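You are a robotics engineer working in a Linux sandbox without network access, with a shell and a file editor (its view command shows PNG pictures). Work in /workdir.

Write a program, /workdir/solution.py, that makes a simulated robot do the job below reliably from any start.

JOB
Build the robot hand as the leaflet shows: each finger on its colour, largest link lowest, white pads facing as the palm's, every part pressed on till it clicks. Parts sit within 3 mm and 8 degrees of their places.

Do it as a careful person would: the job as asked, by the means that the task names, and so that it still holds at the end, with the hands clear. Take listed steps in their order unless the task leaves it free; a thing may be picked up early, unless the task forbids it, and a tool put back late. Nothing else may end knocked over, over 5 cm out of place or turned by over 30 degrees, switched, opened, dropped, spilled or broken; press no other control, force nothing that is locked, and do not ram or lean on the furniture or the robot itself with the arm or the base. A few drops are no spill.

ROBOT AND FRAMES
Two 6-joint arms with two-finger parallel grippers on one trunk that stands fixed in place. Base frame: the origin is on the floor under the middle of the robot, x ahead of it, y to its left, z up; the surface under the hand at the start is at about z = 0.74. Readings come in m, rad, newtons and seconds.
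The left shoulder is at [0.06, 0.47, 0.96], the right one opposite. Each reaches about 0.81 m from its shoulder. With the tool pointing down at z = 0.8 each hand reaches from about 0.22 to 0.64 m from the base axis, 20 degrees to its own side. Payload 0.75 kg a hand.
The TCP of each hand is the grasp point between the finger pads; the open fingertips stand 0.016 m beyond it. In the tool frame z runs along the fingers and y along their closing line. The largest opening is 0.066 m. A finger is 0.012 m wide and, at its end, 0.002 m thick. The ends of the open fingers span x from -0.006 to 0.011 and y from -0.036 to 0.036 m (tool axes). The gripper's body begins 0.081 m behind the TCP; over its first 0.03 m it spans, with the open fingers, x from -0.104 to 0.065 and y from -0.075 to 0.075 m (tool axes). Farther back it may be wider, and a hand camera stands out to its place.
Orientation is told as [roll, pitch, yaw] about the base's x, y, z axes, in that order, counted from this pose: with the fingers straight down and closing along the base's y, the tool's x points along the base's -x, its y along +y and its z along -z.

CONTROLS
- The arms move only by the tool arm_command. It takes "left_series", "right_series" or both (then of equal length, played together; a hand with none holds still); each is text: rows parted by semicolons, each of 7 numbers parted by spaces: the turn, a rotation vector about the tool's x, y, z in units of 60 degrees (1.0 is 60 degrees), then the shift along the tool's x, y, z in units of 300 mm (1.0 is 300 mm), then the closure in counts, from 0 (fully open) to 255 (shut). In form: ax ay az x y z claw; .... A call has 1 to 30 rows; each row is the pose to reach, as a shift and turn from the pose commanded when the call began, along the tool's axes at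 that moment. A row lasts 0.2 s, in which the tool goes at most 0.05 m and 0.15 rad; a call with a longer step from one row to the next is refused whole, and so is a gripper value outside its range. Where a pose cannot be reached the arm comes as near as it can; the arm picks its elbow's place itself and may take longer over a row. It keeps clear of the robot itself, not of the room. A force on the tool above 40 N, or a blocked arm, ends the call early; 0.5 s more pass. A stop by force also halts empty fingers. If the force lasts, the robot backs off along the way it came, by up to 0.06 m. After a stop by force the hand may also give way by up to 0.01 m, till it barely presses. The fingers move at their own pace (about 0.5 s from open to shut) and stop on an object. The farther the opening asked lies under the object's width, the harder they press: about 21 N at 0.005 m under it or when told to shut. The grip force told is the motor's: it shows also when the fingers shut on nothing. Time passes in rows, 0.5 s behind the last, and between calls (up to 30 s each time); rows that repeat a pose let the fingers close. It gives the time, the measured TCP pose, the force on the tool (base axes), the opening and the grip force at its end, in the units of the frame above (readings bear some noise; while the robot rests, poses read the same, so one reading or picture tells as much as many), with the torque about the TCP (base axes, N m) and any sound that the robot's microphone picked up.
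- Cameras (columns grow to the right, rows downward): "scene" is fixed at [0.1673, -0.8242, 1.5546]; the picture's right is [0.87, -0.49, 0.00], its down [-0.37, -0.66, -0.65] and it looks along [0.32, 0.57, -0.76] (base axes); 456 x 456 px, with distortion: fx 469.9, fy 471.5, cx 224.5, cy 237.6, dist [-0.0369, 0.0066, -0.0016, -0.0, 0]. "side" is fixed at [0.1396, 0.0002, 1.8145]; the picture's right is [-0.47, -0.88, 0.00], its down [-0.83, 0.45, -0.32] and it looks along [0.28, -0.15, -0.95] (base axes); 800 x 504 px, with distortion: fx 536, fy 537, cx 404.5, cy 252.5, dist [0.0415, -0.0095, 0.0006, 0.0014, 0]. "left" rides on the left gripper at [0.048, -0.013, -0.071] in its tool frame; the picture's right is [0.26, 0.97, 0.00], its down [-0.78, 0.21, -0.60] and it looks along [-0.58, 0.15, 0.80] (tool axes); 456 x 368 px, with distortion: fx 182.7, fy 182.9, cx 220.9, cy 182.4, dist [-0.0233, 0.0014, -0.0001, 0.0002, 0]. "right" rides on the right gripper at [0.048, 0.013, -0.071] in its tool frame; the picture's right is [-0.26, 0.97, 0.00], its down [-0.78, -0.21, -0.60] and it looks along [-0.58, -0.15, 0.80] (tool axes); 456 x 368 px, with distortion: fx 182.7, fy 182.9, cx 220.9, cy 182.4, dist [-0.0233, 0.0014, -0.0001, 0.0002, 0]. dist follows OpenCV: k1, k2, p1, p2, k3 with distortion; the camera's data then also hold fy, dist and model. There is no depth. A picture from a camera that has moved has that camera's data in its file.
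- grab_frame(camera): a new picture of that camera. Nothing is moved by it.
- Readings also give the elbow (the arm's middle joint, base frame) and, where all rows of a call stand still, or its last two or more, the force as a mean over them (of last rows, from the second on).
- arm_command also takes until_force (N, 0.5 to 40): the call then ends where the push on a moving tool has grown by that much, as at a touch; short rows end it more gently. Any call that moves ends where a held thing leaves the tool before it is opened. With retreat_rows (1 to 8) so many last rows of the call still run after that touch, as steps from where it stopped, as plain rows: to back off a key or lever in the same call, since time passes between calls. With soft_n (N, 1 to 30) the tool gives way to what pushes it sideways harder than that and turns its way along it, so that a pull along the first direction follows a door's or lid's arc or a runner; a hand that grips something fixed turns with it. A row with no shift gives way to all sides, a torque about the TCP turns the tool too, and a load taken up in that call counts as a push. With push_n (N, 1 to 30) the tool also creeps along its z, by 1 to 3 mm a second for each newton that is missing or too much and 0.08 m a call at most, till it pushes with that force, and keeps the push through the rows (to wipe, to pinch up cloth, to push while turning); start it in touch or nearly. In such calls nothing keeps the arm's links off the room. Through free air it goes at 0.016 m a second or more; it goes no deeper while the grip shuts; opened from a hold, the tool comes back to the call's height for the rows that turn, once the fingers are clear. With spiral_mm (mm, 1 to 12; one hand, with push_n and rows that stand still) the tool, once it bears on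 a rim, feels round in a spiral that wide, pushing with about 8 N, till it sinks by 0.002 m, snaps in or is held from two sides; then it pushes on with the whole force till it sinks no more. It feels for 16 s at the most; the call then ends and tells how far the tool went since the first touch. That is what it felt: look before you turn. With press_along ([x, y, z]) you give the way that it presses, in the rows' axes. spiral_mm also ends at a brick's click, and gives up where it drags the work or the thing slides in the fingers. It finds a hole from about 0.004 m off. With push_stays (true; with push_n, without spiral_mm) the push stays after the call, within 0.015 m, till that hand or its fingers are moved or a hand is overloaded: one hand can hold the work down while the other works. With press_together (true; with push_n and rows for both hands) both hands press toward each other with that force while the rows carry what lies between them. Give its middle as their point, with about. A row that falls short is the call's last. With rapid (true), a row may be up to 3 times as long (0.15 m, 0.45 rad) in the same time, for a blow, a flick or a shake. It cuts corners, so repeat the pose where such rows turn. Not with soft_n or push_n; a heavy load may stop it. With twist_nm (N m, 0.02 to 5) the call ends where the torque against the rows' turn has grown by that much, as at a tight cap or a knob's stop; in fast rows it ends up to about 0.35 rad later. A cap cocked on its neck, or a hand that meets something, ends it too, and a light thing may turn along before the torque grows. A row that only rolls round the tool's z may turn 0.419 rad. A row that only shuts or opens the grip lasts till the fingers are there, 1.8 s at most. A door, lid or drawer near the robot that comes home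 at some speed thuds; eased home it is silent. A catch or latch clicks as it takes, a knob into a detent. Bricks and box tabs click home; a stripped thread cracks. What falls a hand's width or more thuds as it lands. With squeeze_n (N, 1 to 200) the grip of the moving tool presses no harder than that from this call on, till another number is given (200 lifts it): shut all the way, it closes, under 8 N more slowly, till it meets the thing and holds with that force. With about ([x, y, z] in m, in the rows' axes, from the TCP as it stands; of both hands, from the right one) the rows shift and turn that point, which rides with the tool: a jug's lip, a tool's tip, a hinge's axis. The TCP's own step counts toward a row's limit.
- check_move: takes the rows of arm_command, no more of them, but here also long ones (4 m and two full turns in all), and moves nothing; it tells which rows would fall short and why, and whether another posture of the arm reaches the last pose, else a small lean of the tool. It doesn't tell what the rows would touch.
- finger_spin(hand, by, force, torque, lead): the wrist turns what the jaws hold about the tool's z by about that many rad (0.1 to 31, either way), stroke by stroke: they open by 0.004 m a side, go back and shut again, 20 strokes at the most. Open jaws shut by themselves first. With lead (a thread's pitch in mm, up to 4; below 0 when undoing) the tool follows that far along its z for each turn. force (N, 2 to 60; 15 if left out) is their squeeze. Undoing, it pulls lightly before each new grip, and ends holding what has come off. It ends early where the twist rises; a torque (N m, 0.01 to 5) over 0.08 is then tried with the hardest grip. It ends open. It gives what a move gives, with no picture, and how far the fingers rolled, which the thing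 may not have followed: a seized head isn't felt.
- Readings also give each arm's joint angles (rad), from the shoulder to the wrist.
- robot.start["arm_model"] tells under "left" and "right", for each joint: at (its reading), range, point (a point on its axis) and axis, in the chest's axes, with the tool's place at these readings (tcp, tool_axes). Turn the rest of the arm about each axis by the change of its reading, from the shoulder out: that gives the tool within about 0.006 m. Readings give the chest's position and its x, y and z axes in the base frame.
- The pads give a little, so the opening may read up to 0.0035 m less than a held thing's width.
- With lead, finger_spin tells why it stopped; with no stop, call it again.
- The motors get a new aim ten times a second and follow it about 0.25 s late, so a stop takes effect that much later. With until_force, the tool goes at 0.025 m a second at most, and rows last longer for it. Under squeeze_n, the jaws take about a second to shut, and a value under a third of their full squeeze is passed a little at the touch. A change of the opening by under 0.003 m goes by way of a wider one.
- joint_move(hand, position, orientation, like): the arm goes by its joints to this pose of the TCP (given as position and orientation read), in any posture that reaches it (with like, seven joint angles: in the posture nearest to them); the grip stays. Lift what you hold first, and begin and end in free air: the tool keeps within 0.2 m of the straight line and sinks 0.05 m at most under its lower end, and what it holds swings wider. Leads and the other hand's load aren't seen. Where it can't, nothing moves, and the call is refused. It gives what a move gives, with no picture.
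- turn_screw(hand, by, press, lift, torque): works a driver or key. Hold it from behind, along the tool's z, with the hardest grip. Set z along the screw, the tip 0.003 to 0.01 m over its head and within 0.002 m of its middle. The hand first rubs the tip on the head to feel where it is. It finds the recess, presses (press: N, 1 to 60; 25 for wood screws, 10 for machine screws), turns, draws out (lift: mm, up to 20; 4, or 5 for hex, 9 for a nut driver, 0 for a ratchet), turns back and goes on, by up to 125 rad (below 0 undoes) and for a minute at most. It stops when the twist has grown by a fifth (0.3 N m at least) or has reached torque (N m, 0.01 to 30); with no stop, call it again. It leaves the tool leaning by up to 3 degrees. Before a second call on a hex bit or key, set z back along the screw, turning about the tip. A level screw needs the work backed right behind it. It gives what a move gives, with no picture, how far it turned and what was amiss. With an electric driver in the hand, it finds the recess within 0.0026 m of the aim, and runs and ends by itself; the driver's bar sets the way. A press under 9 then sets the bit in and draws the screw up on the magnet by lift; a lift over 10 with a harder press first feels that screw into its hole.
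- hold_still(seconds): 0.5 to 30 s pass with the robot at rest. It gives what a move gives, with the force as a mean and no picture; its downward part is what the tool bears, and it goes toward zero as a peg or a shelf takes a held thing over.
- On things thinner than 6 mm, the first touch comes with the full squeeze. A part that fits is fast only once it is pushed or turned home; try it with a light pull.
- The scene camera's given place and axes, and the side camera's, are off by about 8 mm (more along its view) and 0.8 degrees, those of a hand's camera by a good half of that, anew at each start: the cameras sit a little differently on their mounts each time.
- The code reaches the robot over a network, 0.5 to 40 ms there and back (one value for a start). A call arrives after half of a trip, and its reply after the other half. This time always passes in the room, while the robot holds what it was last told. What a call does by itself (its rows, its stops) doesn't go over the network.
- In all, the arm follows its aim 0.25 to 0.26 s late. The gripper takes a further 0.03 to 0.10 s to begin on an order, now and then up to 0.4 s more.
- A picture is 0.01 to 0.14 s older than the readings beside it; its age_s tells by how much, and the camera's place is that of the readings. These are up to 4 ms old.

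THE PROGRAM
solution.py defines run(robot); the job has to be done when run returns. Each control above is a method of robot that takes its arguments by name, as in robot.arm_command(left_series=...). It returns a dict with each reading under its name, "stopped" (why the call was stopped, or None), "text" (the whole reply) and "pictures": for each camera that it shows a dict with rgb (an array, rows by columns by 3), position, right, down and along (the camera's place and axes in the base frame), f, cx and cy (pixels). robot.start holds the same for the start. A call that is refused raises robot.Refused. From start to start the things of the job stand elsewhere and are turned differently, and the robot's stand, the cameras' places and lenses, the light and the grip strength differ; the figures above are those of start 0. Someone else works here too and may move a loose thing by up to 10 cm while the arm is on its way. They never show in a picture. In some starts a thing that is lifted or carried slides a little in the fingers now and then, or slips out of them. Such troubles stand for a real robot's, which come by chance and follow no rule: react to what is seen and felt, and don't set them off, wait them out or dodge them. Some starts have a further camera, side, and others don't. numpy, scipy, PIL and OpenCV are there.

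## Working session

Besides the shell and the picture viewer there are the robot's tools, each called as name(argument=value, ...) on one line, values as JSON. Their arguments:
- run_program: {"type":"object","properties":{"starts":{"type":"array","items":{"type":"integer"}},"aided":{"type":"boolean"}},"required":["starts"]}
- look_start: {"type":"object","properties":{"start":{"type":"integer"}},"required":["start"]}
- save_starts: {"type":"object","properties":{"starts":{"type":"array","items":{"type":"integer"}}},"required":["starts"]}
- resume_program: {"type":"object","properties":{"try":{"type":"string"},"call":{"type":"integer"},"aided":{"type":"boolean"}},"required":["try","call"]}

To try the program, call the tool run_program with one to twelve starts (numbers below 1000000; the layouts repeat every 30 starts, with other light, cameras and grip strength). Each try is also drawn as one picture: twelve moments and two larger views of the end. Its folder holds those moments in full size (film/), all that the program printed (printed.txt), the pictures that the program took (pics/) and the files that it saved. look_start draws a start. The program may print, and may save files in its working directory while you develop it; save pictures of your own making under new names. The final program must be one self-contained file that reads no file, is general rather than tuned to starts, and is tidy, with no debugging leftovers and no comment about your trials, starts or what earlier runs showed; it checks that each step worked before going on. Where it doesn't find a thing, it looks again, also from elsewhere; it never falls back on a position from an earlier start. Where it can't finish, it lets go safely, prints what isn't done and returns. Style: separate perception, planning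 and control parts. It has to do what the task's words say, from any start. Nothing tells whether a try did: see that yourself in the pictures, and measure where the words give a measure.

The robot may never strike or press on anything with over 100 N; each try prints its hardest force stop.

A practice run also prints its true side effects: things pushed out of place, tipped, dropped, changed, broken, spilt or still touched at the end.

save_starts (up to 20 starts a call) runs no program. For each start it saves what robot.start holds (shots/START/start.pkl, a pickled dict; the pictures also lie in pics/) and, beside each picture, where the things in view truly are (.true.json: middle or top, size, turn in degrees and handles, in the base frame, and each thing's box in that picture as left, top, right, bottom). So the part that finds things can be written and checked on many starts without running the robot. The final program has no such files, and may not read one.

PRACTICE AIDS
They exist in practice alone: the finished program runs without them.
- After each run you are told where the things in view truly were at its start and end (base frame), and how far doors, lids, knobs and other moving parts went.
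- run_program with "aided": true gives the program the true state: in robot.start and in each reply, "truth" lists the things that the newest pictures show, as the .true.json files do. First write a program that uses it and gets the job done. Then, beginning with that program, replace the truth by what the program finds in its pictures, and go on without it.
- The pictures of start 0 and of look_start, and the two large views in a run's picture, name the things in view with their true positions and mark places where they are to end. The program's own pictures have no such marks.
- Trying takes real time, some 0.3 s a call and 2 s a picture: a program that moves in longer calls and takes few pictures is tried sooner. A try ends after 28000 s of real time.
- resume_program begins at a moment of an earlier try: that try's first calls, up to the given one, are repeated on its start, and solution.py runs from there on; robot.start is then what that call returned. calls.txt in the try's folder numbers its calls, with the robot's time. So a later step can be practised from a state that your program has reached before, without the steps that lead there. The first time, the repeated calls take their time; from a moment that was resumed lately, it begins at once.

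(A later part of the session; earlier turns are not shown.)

```bash
cd /workdir && cat src/35_bench.py src/40_planning.py
```

```text
# ---- What is known of the bench --------------------------------------------------------------------------------------

class Bench:
    """The palm, the leaflet, and the parts: those that are loose and those that are seated."""

    def __init__(self, palm, leaflet):
        self.palm, self.leaflet = palm, leaflet
        self.loose, self.seated = [], []
        self.tumbled = False
        cells = np.mgrid[TABLE_FROM[0] + 0.06:TABLE_TO[0] - 0.05:0.05, TABLE_FROM[1] + 0.03:0.3:0.05, 0.02:1]
        self.cells = apply(palm, cells.reshape(3, -1).T)
        self.sighted = np.zeros(len(self.cells), bool)

    @property
    def assembly(self):
        return [(palm_shape(), self.palm)] + [part.body for part in self.seated]

    @property
    def fixtures(self):
        return self.assembly + ([] if self.leaflet is None else [(leaflet_shape(), self.leaflet)])

    def bodies(self, but=None):
        return self.fixtures + [part.body for part in self.loose if part is not but]

    def on_table(self, points, margin=0.0):
        local = apply(inverse(self.palm), points)[..., :2]
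        return ((local > TABLE_FROM + margin) & (local < TABLE_TO - margin)).all(-1)

    def candidates(self, kind, colour):
        """The loose parts that could go on this seat, the best seen first."""
        parts = [part for part in self.loose if part.kind is kind and part.colour in (colour, WHITE)]
        return sorted(parts, key=lambda part: -part.weight)[:len(self.open_seats(kind)) if kind is FINGERTIP else 1]

    def open_seats(self, kind):
        """The colours of the fingers that still lack this kind of part, in the order in which they are built."""
        taken = [seat_of(self.palm, colour, kind) for colour in (YELLOW, BLUE, GREEN, RED)]
        return [colour for colour, seat in zip((YELLOW, BLUE, GREEN, RED), taken)
                if all(length((part.pose - seat)[:3, 3]) > 0.015 for part in self.seated)]

    def complete(self, weight):
        """Whether every part that is still needed has been seen at least this well."""
        return all(sum(part.weight > weight for part in self.candidates(kind, colour))
                   >= (len(self.open_seats(kind)) if kind is FINGERTIP else 1)
                   for kind in LAYERS for colour in self.open_seats(kind))

    def observe(self, view, hand):
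        """Brings the loose parts up to date with a view; hand is the bodies at the camera. Gives the open mask."""
        mask = view.open_mask(hand + self.fixtures)
        places = [(colour, point) for colour, point in seeds(view, mask) if self.on_table(point)]
        found = find_parts(view, mask, places, 0.36 if self.tumbled else 0)
        for known in list(self.loose):
            sight = known.centre - view.eye
            in_front = cast([part.body for part in found], view.eye, unit(sight)[None])[0][0] < length(sight) - 0.03
            if (length(sight) < 0.33 and free_share(view, mask, known) > 0.95 and not in_front
                    and all(length((part.centre - known.centre)[:2]) > 0.025 for part in found)):
                note("gone", str(known), known.centre, known.weight)
                self.loose.remove(known)
        for part in found:
            self.merge(part, 0.018 + 0.03 * length(part.centre - view.eye))
        self.sighted |= (sample(mask, view.project(self.cells)[None])[0] > 0.9) & (length(self.cells - view.eye) < 0.42)
        return mask

    def merge(self, part, reach):
        def apart(other):
            return length((part.centre - other.centre)[:2]) - 0.01 * (str(other) == str(part))

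        known = min(self.loose, key=apart, default=None)
        if known is None or apart(known) > reach:
            self.loose.append(part)
            return
        better = part.weight > min(0.8 * known.weight, 12)
        if str(known) == str(part) and known.upright and part.upright:
            turn = heading(part.pose[:3, 0] @ known.pose[:3, :3]) / (np.pi / 2)
            if abs(turn - round(turn)) < 0.28 and apart(known) < 0.008:
                votes = known.votes + np.roll(part.votes, round(turn))
                pose = quarter_turned(part.pose, -round(turn)) if better else known.pose
                best = votes.argmax()
                part.pose, part.votes = quarter_turned(pose, best), np.roll(votes - votes[best], -best)
                part.weight, better = part.weight if better else known.weight, True
        if better:
            vars(known).update(vars(part))


# ======================================================================================================================
# Planning
# ======================================================================================================================

# ---- The arms' kinematics: waist, shoulder, elbow, forearm roll, wrist, hand roll ------------------------------------

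SIDES = ("left", "right")
SHOULDERS = {"left": np.array([0.06, 0.47, 0.96]), "right": np.array([0.06, -0.47, 0.96])}
UPPER_ARM, FOREARM, HAND, CRANK = np.hypot(0.3, 0.06), 0.3, 0.2, np.arctan2(0.06, 0.3)
LOWEST = np.array([-2.0, -1.3, 0.55, -2.85, 0.3, -2.85])
HIGHEST = np.array([2.0, 1.15, 2.9, 2.85, 2.08, 2.85])
DOWN = np.diag([-1.0, 1.0, -1.0])


def arm_frames(side, joints):
    """Elbow, wrist, tool pose, and the six joints' axes."""
    waist = turned(Z * joints[0])
    forearm = waist @ turned(Y * (joints[1] + joints[2]))
    rolled = forearm @ turned(Z * joints[3])
    hand = rolled @ turned(Y * joints[4]) @ turned(Z * joints[5])
    elbow = SHOULDERS[side] + UPPER_ARM * (waist @ turned(Y * (joints[1] + CRANK)))[:, 2]
    wrist = elbow + FOREARM * forearm[:, 2]
    axes = np.array([Z, waist[:, 1], waist[:, 1], forearm[:, 2], rolled[:, 1], hand[:, 2]])
    return elbow, wrist, frame(wrist + HAND * hand[:, 2], hand), axes


def forward(side, joints):
    return arm_frames(side, joints)[2]


def backward(side, poses, longest=0.599):
    """Joint angles for one or many tool poses. What is out of reach comes out with the elbow under its limit."""
    wrist = poses[..., :3, 3] - HAND * poses[..., :3, 2] - SHOULDERS[side]
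    reach = np.clip(length(wrist), 0.05, longest)
    waist, slope = np.arctan2(wrist[..., 1], wrist[..., 0]), np.arccos(wrist[..., 2] / length(wrist))
    upper = slope - np.arccos((UPPER_ARM ** 2 + reach ** 2 - FOREARM ** 2) / (2 * UPPER_ARM * reach))
    lower = slope + np.arccos((FOREARM ** 2 + reach ** 2 - UPPER_ARM ** 2) / (2 * FOREARM * reach))
    along = np.stack([np.cos(waist) * np.sin(lower), np.sin(waist) * np.sin(lower), np.cos(lower)], -1)
    across = np.stack([-np.sin(waist), np.cos(waist), 0 * waist], -1)
    hand = np.stack([np.cross(across, along), across, along], -2) @ poses[..., :3, :3]
    return np.stack([waist, upper - CRANK, lower - upper + CRANK, np.arctan2(hand[..., 1, 2], hand[..., 0, 2]),
                     np.arccos(np.clip(hand[..., 2, 2], -1, 1)), np.arctan2(hand[..., 2, 1], -hand[..., 2, 0])], -1)


def strain(joints):
    """What postures cost: nothing when easy, some when stretched or twisted, infinity beyond the limits."""
    cost = (2 * np.maximum(1 - joints[..., 2], 0) + 2 * np.maximum(0.6 - joints[..., 4], 0)
            + 0.15 * joints[..., 3] ** 2 + 0.03 * joints[..., 5] ** 2)
    return np.where(((joints > LOWEST) & (joints < HIGHEST)).all(-1), cost, np.inf)


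def calibrate(sightings):
    """The zero errors of both arms' joints and the palm's pose, from (side, joints read, palm in the tool frame)."""
    middle = palm_shape().centre

    def unpack(x):
        return dict(zip(SIDES, x[:12].reshape(2, 6))), frame(x[12:15], turned(Z * x[15]))

    def misses(x):
        errors, palm = unpack(x)
        out = [x[:12] / np.tile([0.03, 0.025, 0.025, 0.06, 0.05, 0.07], 2), [(x[14] - TABLE) / 0.001]]
        for side, joints, relative in sightings:
            tool = forward(side, joints + errors[side])
            seen = tool @ relative
            out += [(apply(seen, middle) - apply(palm, middle)) / 0.0025,
                    turn_of(seen[:3, :3] @ palm[:3, :3].T) / 0.012,
                    (tool - forward(side, joints))[:3, 3] / 0.012]
        return np.concatenate(out)

    side, joints, relative = sightings[0]
    guess = forward(side, joints) @ relative
    start = np.concatenate([np.zeros(12), guess[:2, 3], [TABLE, heading(guess[:3, 0])]])
    return unpack(least_squares(misses, start, loss="soft_l1", f_scale=1.5).x)


# ---- Room to move ----------------------------------------------------------------------------------------------------

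OPEN_GAP, ARM_RADIUS, ROOMY = 0.066, 0.045, 0.04


class Obstacles:
    """What the arms keep clear of, as points: the given bodies, the robot's own trunk and the table."""

    def __init__(self, bodies):
        self.points = np.vstack([np.empty((0, 3))] + [apply(pose, shape.cloud) for shape, pose in bodies])
        self.trunk = trunk_shape().cloud[trunk_shape().cloud[:, 0] > 0.1]
        self.trees = KDTree(self.points), KDTree(self.trunk)

    def clearance(self, shape, pose):
        """How far a body is from the points, up to ROOMY."""
        centre = apply(pose, shape.centre)
        local = apply(inverse(pose), np.vstack([tree.data[tree.query_ball_point(centre, shape.radius + ROOMY)]
                                                for tree in self.trees]))
        local = local[((local > shape.corners.min(0) - ROOMY) & (local < shape.corners.max(0) + ROOMY)).all(1)]
        return shape.clearance(local).min(initial=ROOMY)

    def room(self, side, joints, gap):
        """How far the gripper and the forearm are from everything, up to ROOMY."""
        elbow, wrist, tool, _ = arm_frames(side, joints)
        gripper = gripper_shape(round(gap * 1000))
        forearm = self.trees[0].query(np.linspace(elbow, wrist, 9), distance_upper_bound=ARM_RADIUS + ROOMY)[0]
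        return min(self.clearance(gripper, tool), forearm.min() - ARM_RADIUS,
                   apply(tool, gripper.corners)[:, 2].min() - TABLE)


def straight(side, start, goal):
    """The postures that take the tool from one pose to another on a straight line."""
    shift, turn = goal[:3, 3] - start[:3, 3], turn_of(goal[:3, :3] @ start[:3, :3].T)
    shares = np.linspace(0, 1, int(max(length(shift) / 0.008, length(turn) / 0.05)) + 2)[1:]
    return backward(side, np.array([frame(start[:3, 3] + s * shift, turned(s * turn) @ start[:3, :3]) for s in shares]))


def densified(path, step):
    """The same path, with no joint turning by more than the step from one posture to the next."""
    legs = [np.linspace(a, b, int(np.abs(b - a).max() / step) + 2)[1:] for a, b in zip(path, path[1:])]
    return np.vstack([path[0]] + legs)


def rise(side, joints, height):
    """Postures that take the tool straight up to a height; where the wrist can't keep it level, the wrist stays."""
    tool, path = forward(side, joints), [joints]
    for posture in straight(side, tool, raised(tool, max(height - tool[2, 3], 0))):
        if posture[4] < LOWEST[4] or np.abs(posture - path[-1])[3:].max() > 0.15:
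            posture[3:] = path[-1][3:]
        path.append(np.clip(posture, np.minimum(LOWEST, joints), np.maximum(HIGHEST, joints)))


def route(side, start, goal, gap, obstacles, held=None):
    """Postures that lead from one posture to another, over everything between. held: a body in the tool frame."""
    ends = forward(side, start), forward(side, goal)

    def spare(joints):
        tool = forward(side, joints)
        load = ROOMY if held is None else obstacles.clearance(held[0], tool @ held[1])
        return min(obstacles.room(side, joints, gap), load)

    at_ends = spare(start), spare(goal)
    best, best_lack = None, np.inf
    for height in min(end[2, 3] for end in ends) + np.arange(0, 0.34, 0.04):
        path = densified(np.vstack([rise(side, start, height), rise(side, goal, height)[::-1]]), 0.04)
        lack = 0.0
        for joints in path[::2]:
            place = forward(side, joints)[:3, 3]
            wanted = min([0.03] + [at_end - 0.003 + 0.3 * length((place - end[:3, 3])[:2])
                                   for at_end, end in zip(at_ends, ends)])
            lack = max(lack, wanted - spare(joints))
            if lack >= best_lack:
                break
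        if lack < best_lack:
            best, best_lack = path, lack
        if lack <= 0:
            break
    return best


# ---- Places to look from ---------------------------------------------------------------------------------------------

def viewpoints(side, target, distances):
    """All easy postures in which the hand's camera has the target in free sight, with the camera's places."""
    sight = turned(-Y * 7 * DEGREE)[:, 2]
    outward = turned(Z * heading(target - SHOULDERS[side]))
    poses = []
    for lean, sway, spin in itertools.product(range(-30, 61, 15), (-30, 0, 30), range(-135, 136, 45)):
        rotation = (outward @ turned(-Y * lean * DEGREE) @ turned(X * sway * DEGREE) @ turned(Z * spin * DEGREE)
                    @ DOWN @ turned(Y * 7 * DEGREE))
        poses += [frame(target - rotation @ (sight * distance + nominal_eye(side)[:3, 3]), rotation)
                  for distance in distances]
    poses = np.array(poses)
    postures = backward(side, poses)
    easy = strain(postures) < 1.2
    return postures[easy], (poses @ nominal_eye(side))[easy, :3, 3]


def spread_out(postures, count):
    """So many of the postures, as unlike each other as they can be, in the order of their hand roll."""
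    scaled = postures * (2, 2, 1.5, 1.5, 1.5, 0.6)
    chosen = [strain(postures).argmin()]
    while len(chosen) < min(count, len(postures)):
        chosen.append(length(scaled[:, None] - scaled[chosen]).min(1).argmax())
    return sorted(postures[chosen], key=lambda joints: joints[5])


# ---- Grasps and the ways of a part to its seat -----------------------------------------------------------------------

PINCH = np.array([0.003, 0, 0.0145])    # where the jaws touch what they hold, in the tool frame
JAW_SPARE, HOVER, PEEP = 0.006, 0.075, 0.036
RELAY_COST = 3.0


@dataclass(eq=False)
class Grasp:
    """A way to hold a part: the arm, the tool's pose in the part's frame, and the width between the jaws."""
    side: str
    tool: np.ndarray
    width: float
    cost: float

    @property
    def gap(self):
        return self.width + 2 * JAW_SPARE


@dataclass
class Step:
    """Take the part, as if it had the pose source, and bring it to the pose target: its seat, or a spot between."""
    grasp: Grasp
    source: np.ndarray
    target: np.ndarray
    final: bool
    cost: float


@functools.cache
def grasps_of(kind):
    front, back = kind.depth / 2 + 2, kind.depth / 2 + (7 if kind.motor else 0)
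    faces = [(quarters, front + back, (back - front) / 2) for quarters in (0, 2)]
    if kind is FINGERTIP:
        faces = [(quarters, kind.width, 0) for quarters in (0, 2)]
    faces += [(quarters, kind.width, 0) for quarters in (1, 3)]
    heights = ((0.4, 0), (0.52, 0.3)) if kind is FINGERTIP else ((0.58, 0), (0.76, 0.3))
    grasps = []
    for side, (quarters, width, middle), (share, cost), tilt in itertools.product(
            SIDES, faces, heights, (0, 15, -15, 30, -30, 42, -42, 52, -52)):
        rotation = turned(Z * quarters * np.pi / 2) @ turned(Y * tilt * DEGREE) @ DOWN
        tool = frame(np.array([0, middle, share * kind.height]) / 1000 - rotation @ PINCH, rotation)
        grasps.append(Grasp(side, tool, width / 1000, cost + (tilt / 35) ** 2))
    return grasps


def alike(kind, pose):
    """The poses that are as good as this one."""
    return np.array([pose @ frame(rotation=turned(Z * a * DEGREE)) for a in ((0, 30, 60) if kind is FINGERTIP else (0,))])


class Stances:
    """What it costs to hold a part at each of some poses with each grasp. Clearance is checked only when it matters."""

    def __init__(self, grasps, poses, obstacles, lift):
        self.grasps, self.poses, self.obstacles, self.lift = grasps, poses, obstacles, lift
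        self.costs = np.array([np.maximum(strain(backward(grasp.side, poses @ grasp.tool)),
                                          strain(backward(grasp.side, raised(poses @ grasp.tool, lift))))
                               for grasp in grasps])
        self.checked = np.zeros(self.costs.shape, bool)

    def holds(self, grasp, pose):
        """Whether the cost of this grasp at this pose (both by number) is final already; it is afterwards."""
        if self.checked[grasp, pose]:
            return True
        self.checked[grasp, pose] = True
        side, tool, gap = self.grasps[grasp].side, self.poses[pose] @ self.grasps[grasp].tool, self.grasps[grasp].gap
        room = ROOMY
        for height in (0, 0.02, 0.045, self.lift):
            room = min(room, self.obstacles.room(side, backward(side, raised(tool, height)), gap))
            if room < 0.001:
                self.costs[grasp, pose] = np.inf
                return False
        self.costs[grasp, pose] += 2.5 * max(1 - room / 0.011, 0) ** 2
        return False


def best_step(sources, dues, seats, spots=None, seats_from=None):
    """The first step of the cheapest way to a seat, or None. dues are the costs of the grasps themselves.

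    With spots the way leads over one of them, to be taken up again as seats_from tells: a pair of Stances, for the
    spots and for the seats. Without that pair, the spot is one that is nearest to the seat.
    """
    while True:
        taking = dues + sources.costs.min(1)
        if spots is None:
            totals = taking[:, None] + seats.costs
        elif seats_from is None:
            totals = taking[:, None] + spots.costs + 10 * length((spots.poses - seats.poses[0])[:, :2, 3])
        else:
            onward = seats_from.costs + (seats.costs.min(1) + [grasp.cost for grasp in seats.grasps])[:, None]
            totals = taking[:, None] + spots.costs + onward.min(0)
        grasp, target = np.unravel_index(totals.argmin(), totals.shape)
        if not np.isfinite(totals[grasp, target]):
            return None
        source = sources.costs[grasp].argmin()
        needs = [(sources, grasp, source), (seats if spots is None else spots, grasp, target)]
        if seats_from is not None:
            second = onward[:, target].argmin()
            needs += [(seats, second, seats.costs[second].argmin()), (seats_from, second, target)]
        if all(stances.holds(*which) for stances, *which in needs):
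            return Step(sources.grasps[grasp], sources.poses[source], needs[1][0].poses[target], spots is None,
                        totals[grasp, target] + (0 if spots is None else RELAY_COST))


def free_spots(bench, part):
    """Poses in which the part could stand on the table, well apart from everything else."""
    places = np.mgrid[0.23:0.56:0.04, -0.36:0.37:0.04, TABLE:TABLE + 1].reshape(3, -1).T
    others = Obstacles(bench.bodies(but=part)).trees[0]
    gaps = np.min([others.query(places + Z * height)[0] for height in (0.01, 0.04)], axis=0)
    places = places[(gaps > 0.048) & bench.on_table(places, 0.045)]
    turns = np.arange(12) * np.pi / 6
    return np.array([resting(part.kind, turned(Z * turn), place) for place in places for turn in turns])


def plan(bench, part, seat, surcharge, held=None, later=None):
    """The next step on the part's way to its seat, or None.

    surcharge gives an extra cost for a grasp; held is the grasp that holds the part already. With later, the
    obstacles at the time when its turn comes, the step only brings it to a spot from which it can be taken then.
    """
    now = Obstacles(bench.bodies(but=part))
    every = grasps_of(part.kind)
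    grasps = [held] if held else every
    sources = Stances(grasps, alike(part.kind, part.pose), now, HOVER)
    if held:
        sources.costs[:], sources.checked[:] = 0, True
    dues = np.array([grasp.cost + surcharge(grasp) for grasp in grasps])
    seats = Stances(every, alike(part.kind, seat), Obstacles(bench.fixtures), PEEP)
    steps = []
    if not later:
        its_seats = Stances(grasps, seats.poses, seats.obstacles, PEEP) if held else seats
        steps.append(best_step(sources, dues, its_seats))
        if steps[0] and steps[0].cost < RELAY_COST + dues.min() + 0.5:
            return steps[0]
    places = free_spots(bench, part)
    spots = Stances(grasps, places, now, HOVER)
    again = Stances(every, places, later or now, HOVER) if later or held else spots
    steps.append(best_step(sources, dues, seats, spots, again))
    if not any(steps):
        steps.append(best_step(sources, dues, seats, spots))
    return min(filter(None, steps), key=lambda step: step.cost, default=None)


def obstacles_at_turn_of(bench, part):
    """The obstacles as they will be, at the worst, when this part's turn comes."""
    layer = LAYERS.index(part.kind)
    built = [(part_shape(kind, colour), seat_of(bench.palm, colour, kind)) for kind in LAYERS[:layer + 1]
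             for colour in bench.open_seats(kind) if (kind, colour) != (part.kind, part.colour)]
    waiting = [other.body for other in bench.loose if other is not part and LAYERS.index(other.kind) > layer]
    return Obstacles(bench.fixtures + built + waiting)


def taking_cost(part, obstacles):
    """What the easiest way to take the part costs."""
    grasps = grasps_of(part.kind)
    sources = Stances(grasps, alike(part.kind, part.pose), obstacles, HOVER)
    while True:
        costs = sources.costs + [[grasp.cost] for grasp in grasps]
        best = np.unravel_index(costs.argmin(), costs.shape)
        if not np.isfinite(costs[best]) or sources.holds(*best):
            return costs[best]
```

```bash
cd /workdir && cat src/50_control.py src/60_job.py
```

```text
# ======================================================================================================================
# Control
# ======================================================================================================================

# The joints are soft. Each sags under the hand's weight (rad per m of lever), and trails its command by its play.
STIFFNESS = np.array([50.0, 250.0, 170.0, 40.0, 120.0, 20.0])      # N m per rad
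SAG = np.array([0, 0.042, 0.029, 0.04, 0.02, 0])
PLAY, PLAY_BY_LEVER = np.array([0.0025, 0.0025, 0.0036, 0.001, 0.0024, 0.002]), np.array([0, 0.024, 0.015, 0.06, 0.04, 0])
FAST, SLOW, GENTLE = 0.046, 0.02, 0.006     # metres per row


class Mishap(Exception):
    """A move was cut short, or did not get where it should."""


def torques(side, joints, point, force):
    """What a force on a point of the tool frame does to each joint."""
    elbow, wrist, tool, axes = arm_frames(side, joints)
    levers = apply(tool, point) - np.array([SHOULDERS[side]] * 2 + [elbow] + [wrist] * 3)
    return (axes * np.cross(levers, force)).sum(1)


class Arm:
    """One arm. Its postures and poses are the true ones: the readings with the joints' zero errors put right."""

    def __init__(self, robot, side):
        self.robot, self.side = robot, side
        self.errors, self.eye = np.zeros(6), nominal_eye(side)
        self.bias, self.trend = np.zeros(6), np.zeros(6)
        self.opening, self.clicked = OPEN_GAP, False
        self.part, self.held = None, None       # what it holds, and that part's pose in the tool frame
        self.take(robot.start)
        self.command = self.reading

    def read(self, pose):
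        return backward(self.side, pose, UPPER_ARM + FOREARM - 1e-5)

    def take(self, reply):
        self.gap, self.force = reply[f"{self.side}_finger_gap"], np.array(reply[f"{self.side}_ft_force"])
        rotation = Rotation.from_euler("xyz", reply[f"{self.side}_orientation"]).as_matrix() @ DOWN
        self.reading = self.read(frame(reply[f"{self.side}_position"], rotation))

    @property
    def joints(self):
        return self.reading + self.errors

    @property
    def tool(self):
        return forward(self.side, self.joints)

    @property
    def jaws(self):
        return jaws_shape(round(self.gap * 1000, 1)), self.tool

    @property
    def bodies(self):
        return [self.jaws] + ([(self.part.shape, self.tool @ self.held)] if self.part else [])

    def picture(self):
        picture = self.robot.grab_frame(camera=self.side)["pictures"][self.side]
        self.reading = self.read(camera_of(picture) @ inverse(nominal_eye(self.side)))
        note_picture(self, picture)
        return picture

    def view(self):
        picture = self.picture()
        return View(picture, self.tool @ self.eye)

    def synchronise(self):
        """Gives the arm an absolute command, a little over where it is, for the relative rows to start from."""
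        pose = raised(forward(self.side, self.reading), 0.01)
        orientation = Rotation.from_matrix(pose[:3, :3] @ DOWN).as_euler("xyz").tolist()
        self.take(self.robot.joint_move(hand=self.side, position=pose[:3, 3].tolist(), orientation=orientation))
        self.command = self.read(pose)

    def send(self, commands, pace, rest=1):
        """Plays joint commands as rows of even length, at the present opening, and listens for a click."""
        commands = densified(np.vstack([self.command, commands]), 0.05)
        poses = np.array([forward(self.side, command) for command in commands])
        turns = [length(turn_of(b[:3, :3] @ a[:3, :3].T)) for a, b in zip(poses, poses[1:])]
        steps = np.maximum(length(np.diff(poses[:, :3, 3], axis=0)) / pace, np.array(turns) / min(5 * pace, 0.135))
        along = np.concatenate([[0], np.cumsum(steps + 1e-9)])
        marks = np.append(np.linspace(0, along[-1], int(along[-1]) + 2)[1:], [along[-1]] * rest)
        rows = np.column_stack([np.interp(marks, along, joint) for joint in commands.T])
        claw = round(255 * (1 - self.opening / OPEN_GAP))
        for chunk in np.array_split(rows, (len(rows) + 29) // 30):
            shifts = [inverse(forward(self.side, self.command)) @ forward(self.side, row) for row in chunk]
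            numbers = [(*turn_of(shift[:3, :3]) / (60 * DEGREE), *shift[:3, 3] / 0.3) for shift in shifts]
            series = ";".join(" ".join(f"{x:.6f}" for x in row) + f" {claw}" for row in numbers)
            reply = self.robot.arm_command(**{f"{self.side}_series": series})
            self.take(reply)
            self.command = chunk[-1]
            note_move(self, len(chunk), reply)
            self.clicked |= "snap" in reply["text"] or "click" in reply["text"]
            if reply["stopped"]:
                self.command, self.trend = self.reading, np.zeros(6)
                raise Mishap(reply["stopped"])

    def command_for(self, joints):
        """The command under which the joints come to rest in this posture, if they keep their present trend."""
        levers = torques(self.side, joints, -Z * HAND / 2, -Z)
        return joints - self.errors + self.bias - SAG * levers + self.trend * (PLAY + PLAY_BY_LEVER * np.abs(levers))

    def follow(self, path, pace=FAST, free=True):
        """Goes through the postures, taking up each joint's play where it turns round.

        What a move through free air misses its end by is made up for in the next ones.
        """
        commands, last = [], self.joints
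        for before, joints in zip([last, *path], path):
            moves = np.abs(joints - last) > 0.001
            self.trend, last = np.where(moves, np.sign(joints - last), self.trend), np.where(moves, joints, last)
            commands += [self.command_for(before), self.command_for(joints)]
        self.send(commands, pace)
        note_goal(self, path[-1], free)
        if free:
            self.bias = self.bias + 0.8 * np.clip(path[-1] - self.joints, -0.02, 0.02)

    def move(self, pose, pace=SLOW, free=True):
        self.follow(straight(self.side, self.tool, pose), pace, free)

    def miss(self, pose, point=PINCH):
        return apply(self.tool, point) - apply(pose, point)

    def come_down(self, pose, within, point=PINCH):
        """Comes down on the pose from above, again if this point of the tool frame ends farther beside it than that."""
        for _ in range(3):
            self.move(raised(pose, 0.011))
            self.move(pose, GENTLE)
            if length(self.miss(pose, point)[:2]) < within:
                return
        if length(self.miss(pose, point)) > 0.005:
            raise Mishap("the arm does not get to its pose")

    def press(self, force, sink=0.0):
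        """Changes the command so that the tool, once it has sunk by so much, pushes straight down with this force."""
        lack = torques(self.side, self.joints, PINCH, self.force - force * Z) / STIFFNESS
        self.send([self.command + lack + self.read(raised(self.tool, -sink)) - self.joints], GENTLE, rest=2)

    def relax(self):
        """Takes off all push."""
        self.trend = np.zeros(6)
        self.send([self.command_for(self.joints)], SLOW)

    def set_jaws(self, opening):
        self.opening = min(opening, OPEN_GAP)
        self.send([self.command], SLOW)
# ======================================================================================================================
# The job
# ======================================================================================================================

PARKED = {side: backward(side, frame((0.33, y, 1.06), DOWN)) for side, y in zip(SIDES, (0.5, -0.5))}
STEPS_PER_LAYER = 30
PRESSES, FLATTEN = (7, 11, 15, 19, 23, 27), 14      # newtons


class Impasse(Exception):
    """The job cannot be finished."""


class Job:
    def __init__(self, robot):
        self.arms = {side: Arm(robot, side) for side in SIDES}
        self.bench = None
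        self.sightings = []
        self.setbacks = collections.Counter()
        self.last_place = None

    # ---- Getting about -----------------------------------------------------------------------------------------------

    def obstacles(self):
        return Obstacles(self.bench.bodies() if self.bench else [(unseen_shape(), np.eye(4))])

    def travel(self, arm, posture):
        load, arm.bias = (arm.part.shape, arm.held) if arm.part else None, arm.bias / 3
        arm.follow(route(arm.side, arm.joints, posture, max(arm.gap, arm.opening), self.obstacles(), load))

    def is_parked(self, arm):
        return np.abs(arm.joints - PARKED[arm.side]).max() < 0.2

    def park(self, arm):
        if not self.is_parked(arm):
            self.travel(arm, PARKED[arm.side])

    def go(self, arm, posture):
        """Takes the arm to a posture, with the other arm out of its way."""
        for other in self.arms.values():
            if other is not arm:
                self.park(other)
        self.travel(arm, posture)

    # ---- Looking -----------------------------------------------------------------------------------------------------

    def look_at(self, target, distances, slope=25 * DEGREE, bearing=None):
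        """Brings a camera to see the target, at about this slope from the upright. Gives the arm, or None."""
        options = []
        for arm in self.arms.values():
            postures, eyes = viewpoints(arm.side, target, distances)
            sights = unit(eyes - target)
            costs = (strain(postures) + 0.3 * np.abs(postures - arm.joints).max(1) + 0.3 * self.is_parked(arm)
                     + 2 * np.abs(np.arccos(sights[:, 2]) - slope) + 3 * length(eyes - target))
            if bearing is not None:
                costs -= 4 * np.abs(sights @ bearing)
            options += zip(costs, itertools.repeat(arm), postures, eyes)
        obstacles, screens = self.obstacles(), self.bench.fixtures if self.bench else []
        for _, arm, posture, eye in sorted(options, key=lambda option: option[0])[:150]:
            hidden = cast(screens, eye, unit(target - eye)[None])[0][0] < length(target - eye) - 0.03
            if not hidden and obstacles.room(arm.side, posture, OPEN_GAP) > 0.025:
                arm.opening = OPEN_GAP
                self.go(arm, posture)
                return arm
        return None

    def observe(self, arm):
        view = arm.view()
        return view, self.bench.observe(view, arm.bodies)

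    def survey(self):
        """Finds the cameras' mounts, the palm, the joints' zero errors, the leaflet and the parts."""
        shots = []

        def shoot(arm):
            picture = arm.picture()
            shots.append((arm, arm.reading, picture))
            eye, share = find_eye(picture, arm.side, arm.gap) if mounts[arm] < 0.97 else (None, 0)
            if share > mounts[arm]:
                arm.eye, mounts[arm] = eye, share
            palm = find_palm(View(picture, arm.tool @ arm.eye), arm.jaws)
            if palm is not None:
                self.sightings.append((arm.side, arm.reading, inverse(arm.tool @ arm.eye) @ palm))
            return palm

        mounts, palm = collections.Counter(), None
        for arm in self.arms.values():
            arm.synchronise()
        for y, x in itertools.product((-0.05, 0.15, -0.25, 0.35, -0.45), (0.42, 0.32)):
            arm = self.look_at(np.array([x, y, TABLE + 0.06]), (0.3, 0.38))
            palm = shoot(arm) if arm else None
            if palm is not None:
                break
        else:
            raise Impasse("the palm is not to be seen")
        for arm in sorted(self.arms.values(), key=self.is_parked):
            postures, _ = viewpoints(arm.side, apply(palm, palm_shape().centre), (0.24, 0.32))
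            obstacles = self.obstacles()
            postures = postures[[obstacles.room(arm.side, posture, OPEN_GAP) > 0.025 for posture in postures]]
            for posture in spread_out(postures, 7):
                self.go(arm, posture)
                shoot(arm)
        self.sightings = [(side, joints, self.arms[side].eye @ seen) for side, joints, seen in self.sightings]
        palm = self.calibrate()
        views = []
        for arm, reading, picture in shots:
            tool = forward(arm.side, reading + arm.errors)
            views.append((View(picture, tool @ arm.eye), [(jaws_shape(66), tool)]))
        leaflet = find_leaflet([(view, view.open_mask(hand + [(palm_shape(), palm)])) for view, hand in views], palm)
        self.bench = Bench(palm, leaflet)
        for view, hand in views:
            self.bench.observe(view, hand)
        self.search(lambda: self.bench.complete(3), palm[:3, 3])
        note_bench(self, "survey")

    def calibrate(self):
        errors, palm = calibrate(self.sightings)
        for side, arm in self.arms.items():
            arm.errors = errors[side]
        note("calibrated", len(self.sightings), np.degrees(errors["left"]), np.degrees(errors["right"]), palm[:3, 3] * 1000)
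        return palm

    def search(self, found, near):
        """Looks at the places on the table that have not been sighted, the nearest first, till found() holds."""
        bench = self.bench
        while not found() and not bench.sighted.all():
            cell = np.where(bench.sighted, np.inf, length(bench.cells - near)).argmin()
            bench.sighted[cell] = True
            covered = min(shape.clearance(apply(inverse(pose), bench.cells[[cell]]))[0] for shape, pose in bench.fixtures)
            arm = self.look_at(bench.cells[cell], (0.26, 0.34)) if covered > 0.02 else None
            if arm:
                self.observe(arm)
        return found()

    # ---- Handling a part ---------------------------------------------------------------------------------------------

    def plan(self, part, colour, later=None, keep=None, held=None):
        def surcharge(grasp):
            return self.setbacks[grasp] + 0.2 * self.is_parked(self.arms[grasp.side]) - 0.6 * (grasp is keep)

        return plan(self.bench, part, seat_of(self.bench.palm, colour, part.kind), surcharge, held, later)

    def approach(self, part, colour, step, later):
        """Hovers over the part and plans anew from what the camera shows, till the plan holds. Gives it, or None."""
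        name = str(part)
        for _ in range(4):
            arm = self.arms[step.grasp.side]
            arm.opening = OPEN_GAP
            self.go(arm, backward(arm.side, raised(step.source @ step.grasp.tool, HOVER)))
            part.weight *= 0.3
            view, mask = self.observe(arm)
            if part not in self.bench.loose or str(part) != name:
                return None
            turns = range(4) if part.upright and part.kind is not FINGERTIP else [0]
            share = examine(view, mask, part, [arm.jaws] + self.bench.bodies(but=part), turns,
                            shift=(0.004, 0.004, 0.002), turn=(0.005, 0.005, 0.12), reach=4)
            if share < 0.25:
                self.setbacks[step.grasp] += 1
            step = self.plan(part, colour, later, keep=step.grasp)
            if step is None:
                return None
            off = inverse(arm.tool) @ raised(step.source @ step.grasp.tool, HOVER)
            if share >= 0.25 and step.grasp.side == arm.side and length(off[:3, 3]) < 0.025 and length(turn_of(off[:3, :3])) < 0.3:
                return step
        return None

    def pick(self, part, step):
        arm, grip = self.arms[step.grasp.side], step.source @ step.grasp.tool
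        note_step(self, part, step)
        top = apply(part.pose, part.shape.corners)[:, 2].max() - apply(grip, PINCH)[2]
        arm.opening = step.grasp.gap
        arm.come_down(raised(grip, max(top - 0.006, 0.015)), 0.0025)
        arm.move(grip, GENTLE, free=False)
        note_state(arm, "grip", grip, PINCH)
        if arm.miss(grip)[2] > 0.006:
            raise Mishap("the jaws came down on something")
        arm.set_jaws(0)
        if not -0.0035 < arm.gap - step.grasp.width < 0.002:
            raise Mishap("the jaws did not meet the part's width")
        self.bench.loose.remove(part)
        arm.part, arm.held = part, inverse(arm.tool) @ step.source
        arm.held[1, 3] = inverse(step.grasp.tool)[1, 3]
        arm.move(raised(grip, HOVER))

    def look_in_hand(self, arm, view):
        """Finds how the part sits in the jaws now."""
        part, tool = arm.part, arm.tool
        part.pose = tool @ arm.held
        guesses = [frame(0.005 * way) for way in (0 * Z, -Z, tool[:3, 0], -tool[:3, 0])]
        share = examine(view, view.open_mask([arm.jaws]), part, [arm.jaws], [0], guesses, reach=6, axes=tool[:3, :3],
                        shift=(0.003, 0.0007, 0.003), turn=(0.02, 0.04, 0.02), pivot=apply(tool, PINCH))
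        note("in hand", 1000 * (inverse(tool) @ part.pose - arm.held)[:3, 3], np.degrees(turn_of((inverse(tool) @ part.pose)[:3, :3] @ arm.held[:3, :3].T)))
        arm.held = inverse(tool) @ part.pose
        return share

    def let_go(self, arm, opening, height):
        part = arm.part
        arm.relax()
        part.pose, arm.part = arm.tool @ arm.held, None
        arm.set_jaws(opening)
        arm.move(raised(part.pose @ inverse(arm.held), height))

    def put_down(self, arm, step):
        part = arm.part
        self.go(arm, backward(arm.side, raised(step.target @ inverse(arm.held), HOVER)))
        view, _ = self.observe(arm)
        self.look_in_hand(arm, view)
        goal = step.target @ inverse(arm.held)
        arm.move(raised(goal, 0.01))
        arm.move(raised(goal, -0.003), GENTLE, free=False)
        self.bench.loose.append(part)
        self.let_go(arm, step.grasp.gap, HOVER)
        part.pose = resting(part.kind, step.target[:3, :3], part.centre)

    def find_seat(self, arm, view, seat, rough):
        """The seat's pose as this view has it: by all that is built, then by the part that bears its peg."""
        bench = self.bench
        guesses = [frame(0.007 * way) for way in (0 * Z, X, -X, Y, -Y)]
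        offset, share = best_fit(view, bench.assembly, arm.bodies, guesses, 0.65, shift=0.005, turn=0.012, reach=9,
                                 pivot=seat[:3, 3])
        note("assembly", share, 1000 * (offset @ seat - seat)[:3, 3], np.degrees(turn_of(offset[:3, :3])))
        bodies = [(shape, offset @ pose) for shape, pose in bench.assembly]
        below = [i for i, part in enumerate(bench.seated, 1) if length((part.pose - seat)[:2, 3]) < 0.02]
        if below and not rough:
            lean, share = fit(view, [bodies.pop(below[-1])], arm.bodies + bodies, shift=(0.003, 0.003, 0.001),
                              turn=(0.025, 0.025, 0.015), reach=6, pivot=seat[:3, 3])
            note("support", share, 1000 * (lean @ offset @ seat - offset @ seat)[:3, 3], np.degrees(turn_of(lean[:3, :3])))
            offset = lean @ offset if share > 0.5 else offset
        return frame(apply(offset, seat[:3, 3]), turned(Z * turn_of(offset[:3, :3])[2]) @ seat[:3, :3])

    def press_on(self, arm, goal):
        """Lowers the part over the peg and presses ever harder till it clicks. Gives up if it stays on top of it."""
        foot, arm.clicked = arm.held[:3, 3], False
        arm.come_down(raised(goal, PEG + 0.004), 0.0012, foot)
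        note_state(arm, "above", goal, foot)
        arm.move(raised(goal, 0.004), GENTLE, free=False)
        note_state(arm, "on peg", goal, foot)
        for force in PRESSES:
            height = arm.miss(goal, foot)[2]
            if arm.clicked or height > 0.0075 and force > PRESSES[0]:
                break
            arm.press(force, np.clip(height, 0, 0.003))
            note_state(arm, f"press {force} {arm.clicked}", goal, foot)
        if arm.clicked:
            arm.press(FLATTEN)
            note_state(arm, "flatten", goal, foot)
        return arm.clicked

    def seat(self, arm, step):
        part = arm.part
        for attempt in range(4):
            self.go(arm, backward(arm.side, raised(step.target @ inverse(arm.held), PEEP)))
            view = arm.view()
            self.look_in_hand(arm, view)
            goal = self.find_seat(arm, view, step.target, rough=attempt == 2) @ inverse(arm.held)
            if self.press_on(arm, goal):
                self.let_go(arm, step.grasp.gap, PEEP)
                part.pose = step.target
                self.bench.seated.append(part)
                return
            arm.move(raised(goal, PEEP))
        raise Mishap("the part does not click on")

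    def carry(self, part, colour, step, later=None):
        """Takes the part one step further."""
        self.last_place = part.centre
        step = self.approach(part, colour, step, later)
        if step:
            try:
                self.pick(part, step)
                (self.seat if step.final else self.put_down)(self.arms[step.grasp.side], step)
            except Mishap as mishap:
                note("MISHAP", mishap)
                self.setbacks[step.grasp] += 1
                self.recover(self.arms[step.grasp.side], step)

    def recover(self, arm, step):
        """After a mishap: frees the arm, and stands the part that it may still hold back where it was."""
        part = arm.part
        if part and arm.gap < step.grasp.width - 0.008:
            self.last_place, self.bench.tumbled, arm.part = arm.tool[:3, 3], True, None
        elif not part:
            arm.set_jaws(step.grasp.gap)
        arm.move(raised(arm.tool, 0.05), free=False)
        arm.synchronise()
        if arm.part:
            self.put_down(arm, dataclasses.replace(step, target=step.source))

    # ---- The order of work -------------------------------------------------------------------------------------------

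    def make_room(self):
        """Moves away the parts that the growing fingers would put out of reach."""
        bench = self.bench
        for part in sorted(bench.loose, key=lambda part: -part.weight):
            colours = [colour for colour in bench.open_seats(part.kind) if part in bench.candidates(part.kind, colour)]
            if colours and length(part.centre - bench.palm[:3, 3]) < 0.3:
                later = obstacles_at_turn_of(bench, part)
                if taking_cost(part, later) > taking_cost(part, Obstacles(bench.bodies(but=part))) + 2:
                    step = self.plan(part, colours[0], later)
                    if step:
                        self.carry(part, colours[0], step, later)

    def advance(self, kind):
        """Does the next thing for this layer."""
        bench = self.bench
        for colour in bench.open_seats(kind):
            if not bench.candidates(kind, colour):
                bench.sighted[:] = False
                self.search(lambda: bench.candidates(kind, colour), self.last_place)
            steps = [(self.plan(part, colour), part) for part in bench.candidates(kind, colour)]
            steps = [(step, part) for step, part in steps if step]
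            if steps:
                step, part = min(steps, key=lambda pair: pair[0].cost)
                return self.carry(part, colour, step)
        raise Impasse(f"no {kind.name} that is still needed can be found and reached")

    def build(self):
        self.survey()
        for kind in LAYERS:
            self.make_room()
            for _ in range(STEPS_PER_LAYER):
                if self.bench.open_seats(kind):
                    self.advance(kind)
            if self.bench.open_seats(kind):
                raise Impasse(f"not every {kind.name} would go on")
            note_bench(self, kind.name)

    def finish(self):
        for arm in self.arms.values():
            self.park(arm)


def run(robot):
    job = Job(robot)
    try:
        job.build()
        print("The hand is built.")
    except Impasse as impasse:
        print(f"Not done: {impasse}.")
    job.finish()
```

```bash
cd /workdir && cat src/90_debug.py build.py lib.py tools.py show.py; ls; ls runs | tail -30
```

```text
# ---- development logging ----
import pickle, time, traceback
np.set_printoptions(linewidth=220, suppress=True, precision=1)
_LOG = open('log.txt', 'w', buffering=1); _DATA = open('data.pkl', 'wb'); _T0 = time.time(); _S = dict(t=0, n=0, pic=0, truth={})
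def note(*a):
    print('%4.0f %5.1f c%d p%d' % (time.time() - _T0, _S['t'], _S['n'], _S['pic']), *[('%.2f' % x if isinstance(x, float) else x) for x in a], file=_LOG)
def _dump(*a): pickle.dump(a, _DATA); _DATA.flush()
def note_picture(arm, picture):
    job = _S['job']; b = job.bench; _S['pic'] += 1
    pic = dict(picture); pic['rgb'] = cv2.imencode('.png', picture['rgb'])[1]
    pp = lambda L: [(p.kind.name, p.colour, p.pose, p.weight, p.votes) for p in L]
    _dump('pic', _S['pic'], arm.side, pic, arm.reading, arm.errors, arm.eye, arm.gap, arm.part and (arm.part.kind.name, arm.part.colour, arm.held),
          b and (b.palm, b.leaflet, pp(b.loose), pp(b.seated)), _S['last'].get('truth'))
def note_move(arm, n, r):
    extra = [l for l in r['text'].split('\n') if l.strip() and not l.startswith(('left_', 'right_', 'chest', 'time_s', 'left joints', 'right joints', 'stops so far'))]
    if extra: note('  reply', extra)
    _dump('move', _S['n'], arm.side, arm.command, arm.reading, arm.trend, arm.bias, r[arm.side + '_ft_force'], r[arm.side + '_wrist_torque'], arm.gap, n, extra)
def note_goal(arm, q, free):
    _dump('goal', _S['n'], arm.side, q - arm.errors, arm.reading, free)
def note_state(arm, tag, goal, foot):
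    note('  ', tag, 1000 * arm.miss(goal, foot), np.degrees(turn_of(arm.tool[:3, :3] @ goal[:3, :3].T)), 'F', arm.force)
def note_step(job, part, step):
    g = step.grasp; R = g.tool[:3, :3] @ DOWN
    note('STEP', str(part), g.side, 'final' if step.final else 'relay', 'cost %.1f' % step.cost, 'face %.0f tilt %.0f h %.0f' % (np.degrees(heading(R[:, 1])) - 90, np.degrees(np.arctan2(-R[2, 0], R[2, 2])), 1000 * apply(g.tool, PINCH)[2]), 1000 * part.centre, 'upright' if part.upright else 'LYING', part.votes)
def note_bench(job, tag):
    b = job.bench
    note('BENCH', tag, 'leaflet', None if b.leaflet is None else (1000 * b.leaflet[:2, 3], round(np.degrees(heading(b.leaflet[:3, 0])))), '; '.join('%s %s w%.0f' % (p, (1000 * p.centre[:2]).round(), p.weight) for p in b.loose))
class _Spy:
    def __init__(s, robot): s._r = robot
    def __getattr__(s, k):
        v = getattr(s._r, k)
        if k in ('start', 'Refused'): return v
        def f(**kw):
            r = v(**kw); _S['n'] += 1; _S['t'] = r.get('time_s', _S['t']); _S['last'] = r
            return r
        return f
_run, _init = run, Job.__init__
def _init2(self, robot): _S['job'] = self; _init(self, robot)
Job.__init__ = _init2
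def run(robot):
    try: _run(_Spy(robot))
    except Exception: note(traceback.format_exc()); print(traceback.format_exc()[-600:])
    note('END cpu %.0f' % time.process_time())
import glob,sys,re
final=len(sys.argv)>1
text=''
for f in sorted(glob.glob('/workdir/src/[0-8]*.py')): text+=open(f).read().rstrip('\n')+'\n\n\n'
text=text.rstrip('\n')+'\n'
if final:
    text=''.join(l for l in text.splitlines(True) if not re.match(r'\s*note(_\w+)?\(',l))
else: text+=open('/workdir/src/90_debug.py').read()
open('/workdir/solution.py','w').write(text); print(len(text.splitlines()),'lines')
import glob,os,pickle
def note(*a): pass
note_picture=note_move=note_goal=note_state=note_step=note_bench=note
for _f in sorted(glob.glob('/workdir/src/[0-8]*.py')): exec(compile(open(_f).read(),_f,'exec'))
KN={k.name:k for k in LAYERS}; NAMES={v:k for k,v in COLOURS.items()}
def records(run):
    f=open(glob.glob(f'/workdir/runs/{run}*/data.pkl')[0],'rb'); out=[]
    while True:
        try: out.append(pickle.load(f))
        except Exception: return out
def unpack(r):
    _,no,side,pic,reading,errors,eye,gap,held,b,truth=r
    pic=dict(pic); pic['rgb']=cv2.imdecode(pic['rgb'],1)
    tool=forward(side,reading+errors); view=View(pic,tool@eye); bench=None
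    if b:
        bench=Bench(b[0],b[1]); bench.loose,bench.seated=[[Part(KN[k],c,p,w,v) for k,c,p,w,v in L] for L in b[2:4]]
    part=held and Part(KN[held[0]],held[1],tool@held[2])
    return dict(no=no,side=side,pic=pic,tool=tool,view=view,bench=bench,part=part,jaws=(jaws_shape(round(gap*1000,1)),tool),truth=truth)
def draw(view,bodies,scale=2,others=[]):
    img=cv2.resize(np.clip(view.image*150,0,255).astype(np.uint8)[...,::-1].copy(),None,fx=scale,fy=scale,interpolation=cv2.INTER_CUBIC)
    for shape,pose in bodies:
        pts,_=outline(view,shape,pose); s=pts-view.eye
        pts=pts[cast(list(bodies)+others,view.eye,unit(s))[0]>length(s)-3e-4]
        for u,v in (view.project(pts)+0.5)*scale-0.5:
            if 0<=u<img.shape[1]-1 and 0<=v<img.shape[0]-1: img[int(round(v)),int(round(u))]=(255,0,255)
    return img
import pickle, json, numpy as np, cv2
def load(s): return pickle.load(open(f'/workdir/shots/{s}/start.pkl','rb'))
def truth(s):
    out={}
    import glob
    best=[]
    for f in glob.glob(f'/workdir/shots/{s}/pics/*.true.json'):
        for t in json.load(open(f))['things']:
            out[(t['name'],tuple(t['centre']))]=t
    return list(out.values())
def save(p,rgb,sc=1):
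    if sc!=1: rgb=cv2.resize(rgb,None,fx=sc,fy=sc,interpolation=cv2.INTER_CUBIC)
    cv2.imwrite(p,rgb[...,::-1])
def sheet(ims,n):
    h=max(i.shape[0] for i in ims); w=max(i.shape[1] for i in ims)
    r=(len(ims)+n-1)//n
    o=np.zeros((r*h,n*w,3),np.uint8)
    for k,i in enumerate(ims): o[(k//n)*h:(k//n)*h+i.shape[0],(k%n)*w:(k%n)*w+i.shape[1]]=i
    return o
# show.py RUN pic... : pictures with the believed bodies drawn in
from lib import *
import sys, tools
ims=[]; want=list(map(int,sys.argv[2:]))
for r in records(sys.argv[1]):
    if r[0]=='pic' and r[1] in want:
        d=unpack(r); b=d['bench']
        bodies=(b.assembly+[p.body for p in b.loose] if b else [])+([d['part'].body] if d['part'] else [])
        im=draw(d['view'],bodies,1.4,[d['jaws']]); cv2.putText(im,'%d %s'%(r[1],r[2]),(5,20),0,0.7,(0,255,255),2); ims.append(im)
cv2.imwrite('/tmp/s.png',tools.sheet(ims,2))
ba.py
build.py
cal.pkl
e1.py
e2.py
e3.py
err.pkl
exlib.py
fing.pkl
fits.pkl
geo.py
kin.py
lib.py
mk.sh
o1.txt
o2.txt
palms.pkl
pics
proto.py
runs
seatviews.pkl
shots
show.py
solution.py
src
start0
t1.py
t10.py
t11.py
t12.py
t13.py
t14.py
t15.py
t16.py
t17.py
t18.py
t19.py
t2.py
t20.py
t21.py
t22.py
t23.py
t24.py
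t25.py
t26.py
t27.py
t28.py
t29.py
t3.py
t30.py
t31.py
t32.py
t33.py
t34.py
t35.py
t36.py
t37.py
t38.py
t39.py
t4.py
t40.py
t41.py
t42.py
t43.py
t44.py
t45.py
t46.py
t5.py
t6.py
t7.py
t8.py
t9.py
tools.py
v
003_start0
004_start0
005_start0
006_start0
007_start0
007_start1
007_start2
008_start0
008_start18
008_start3
008_start6
008_start9
009_start18
010_start0
011_start0
012_start0
013_start0
014_start0
015_start0
016_start0
016_start1
016_start2
016_start3
```

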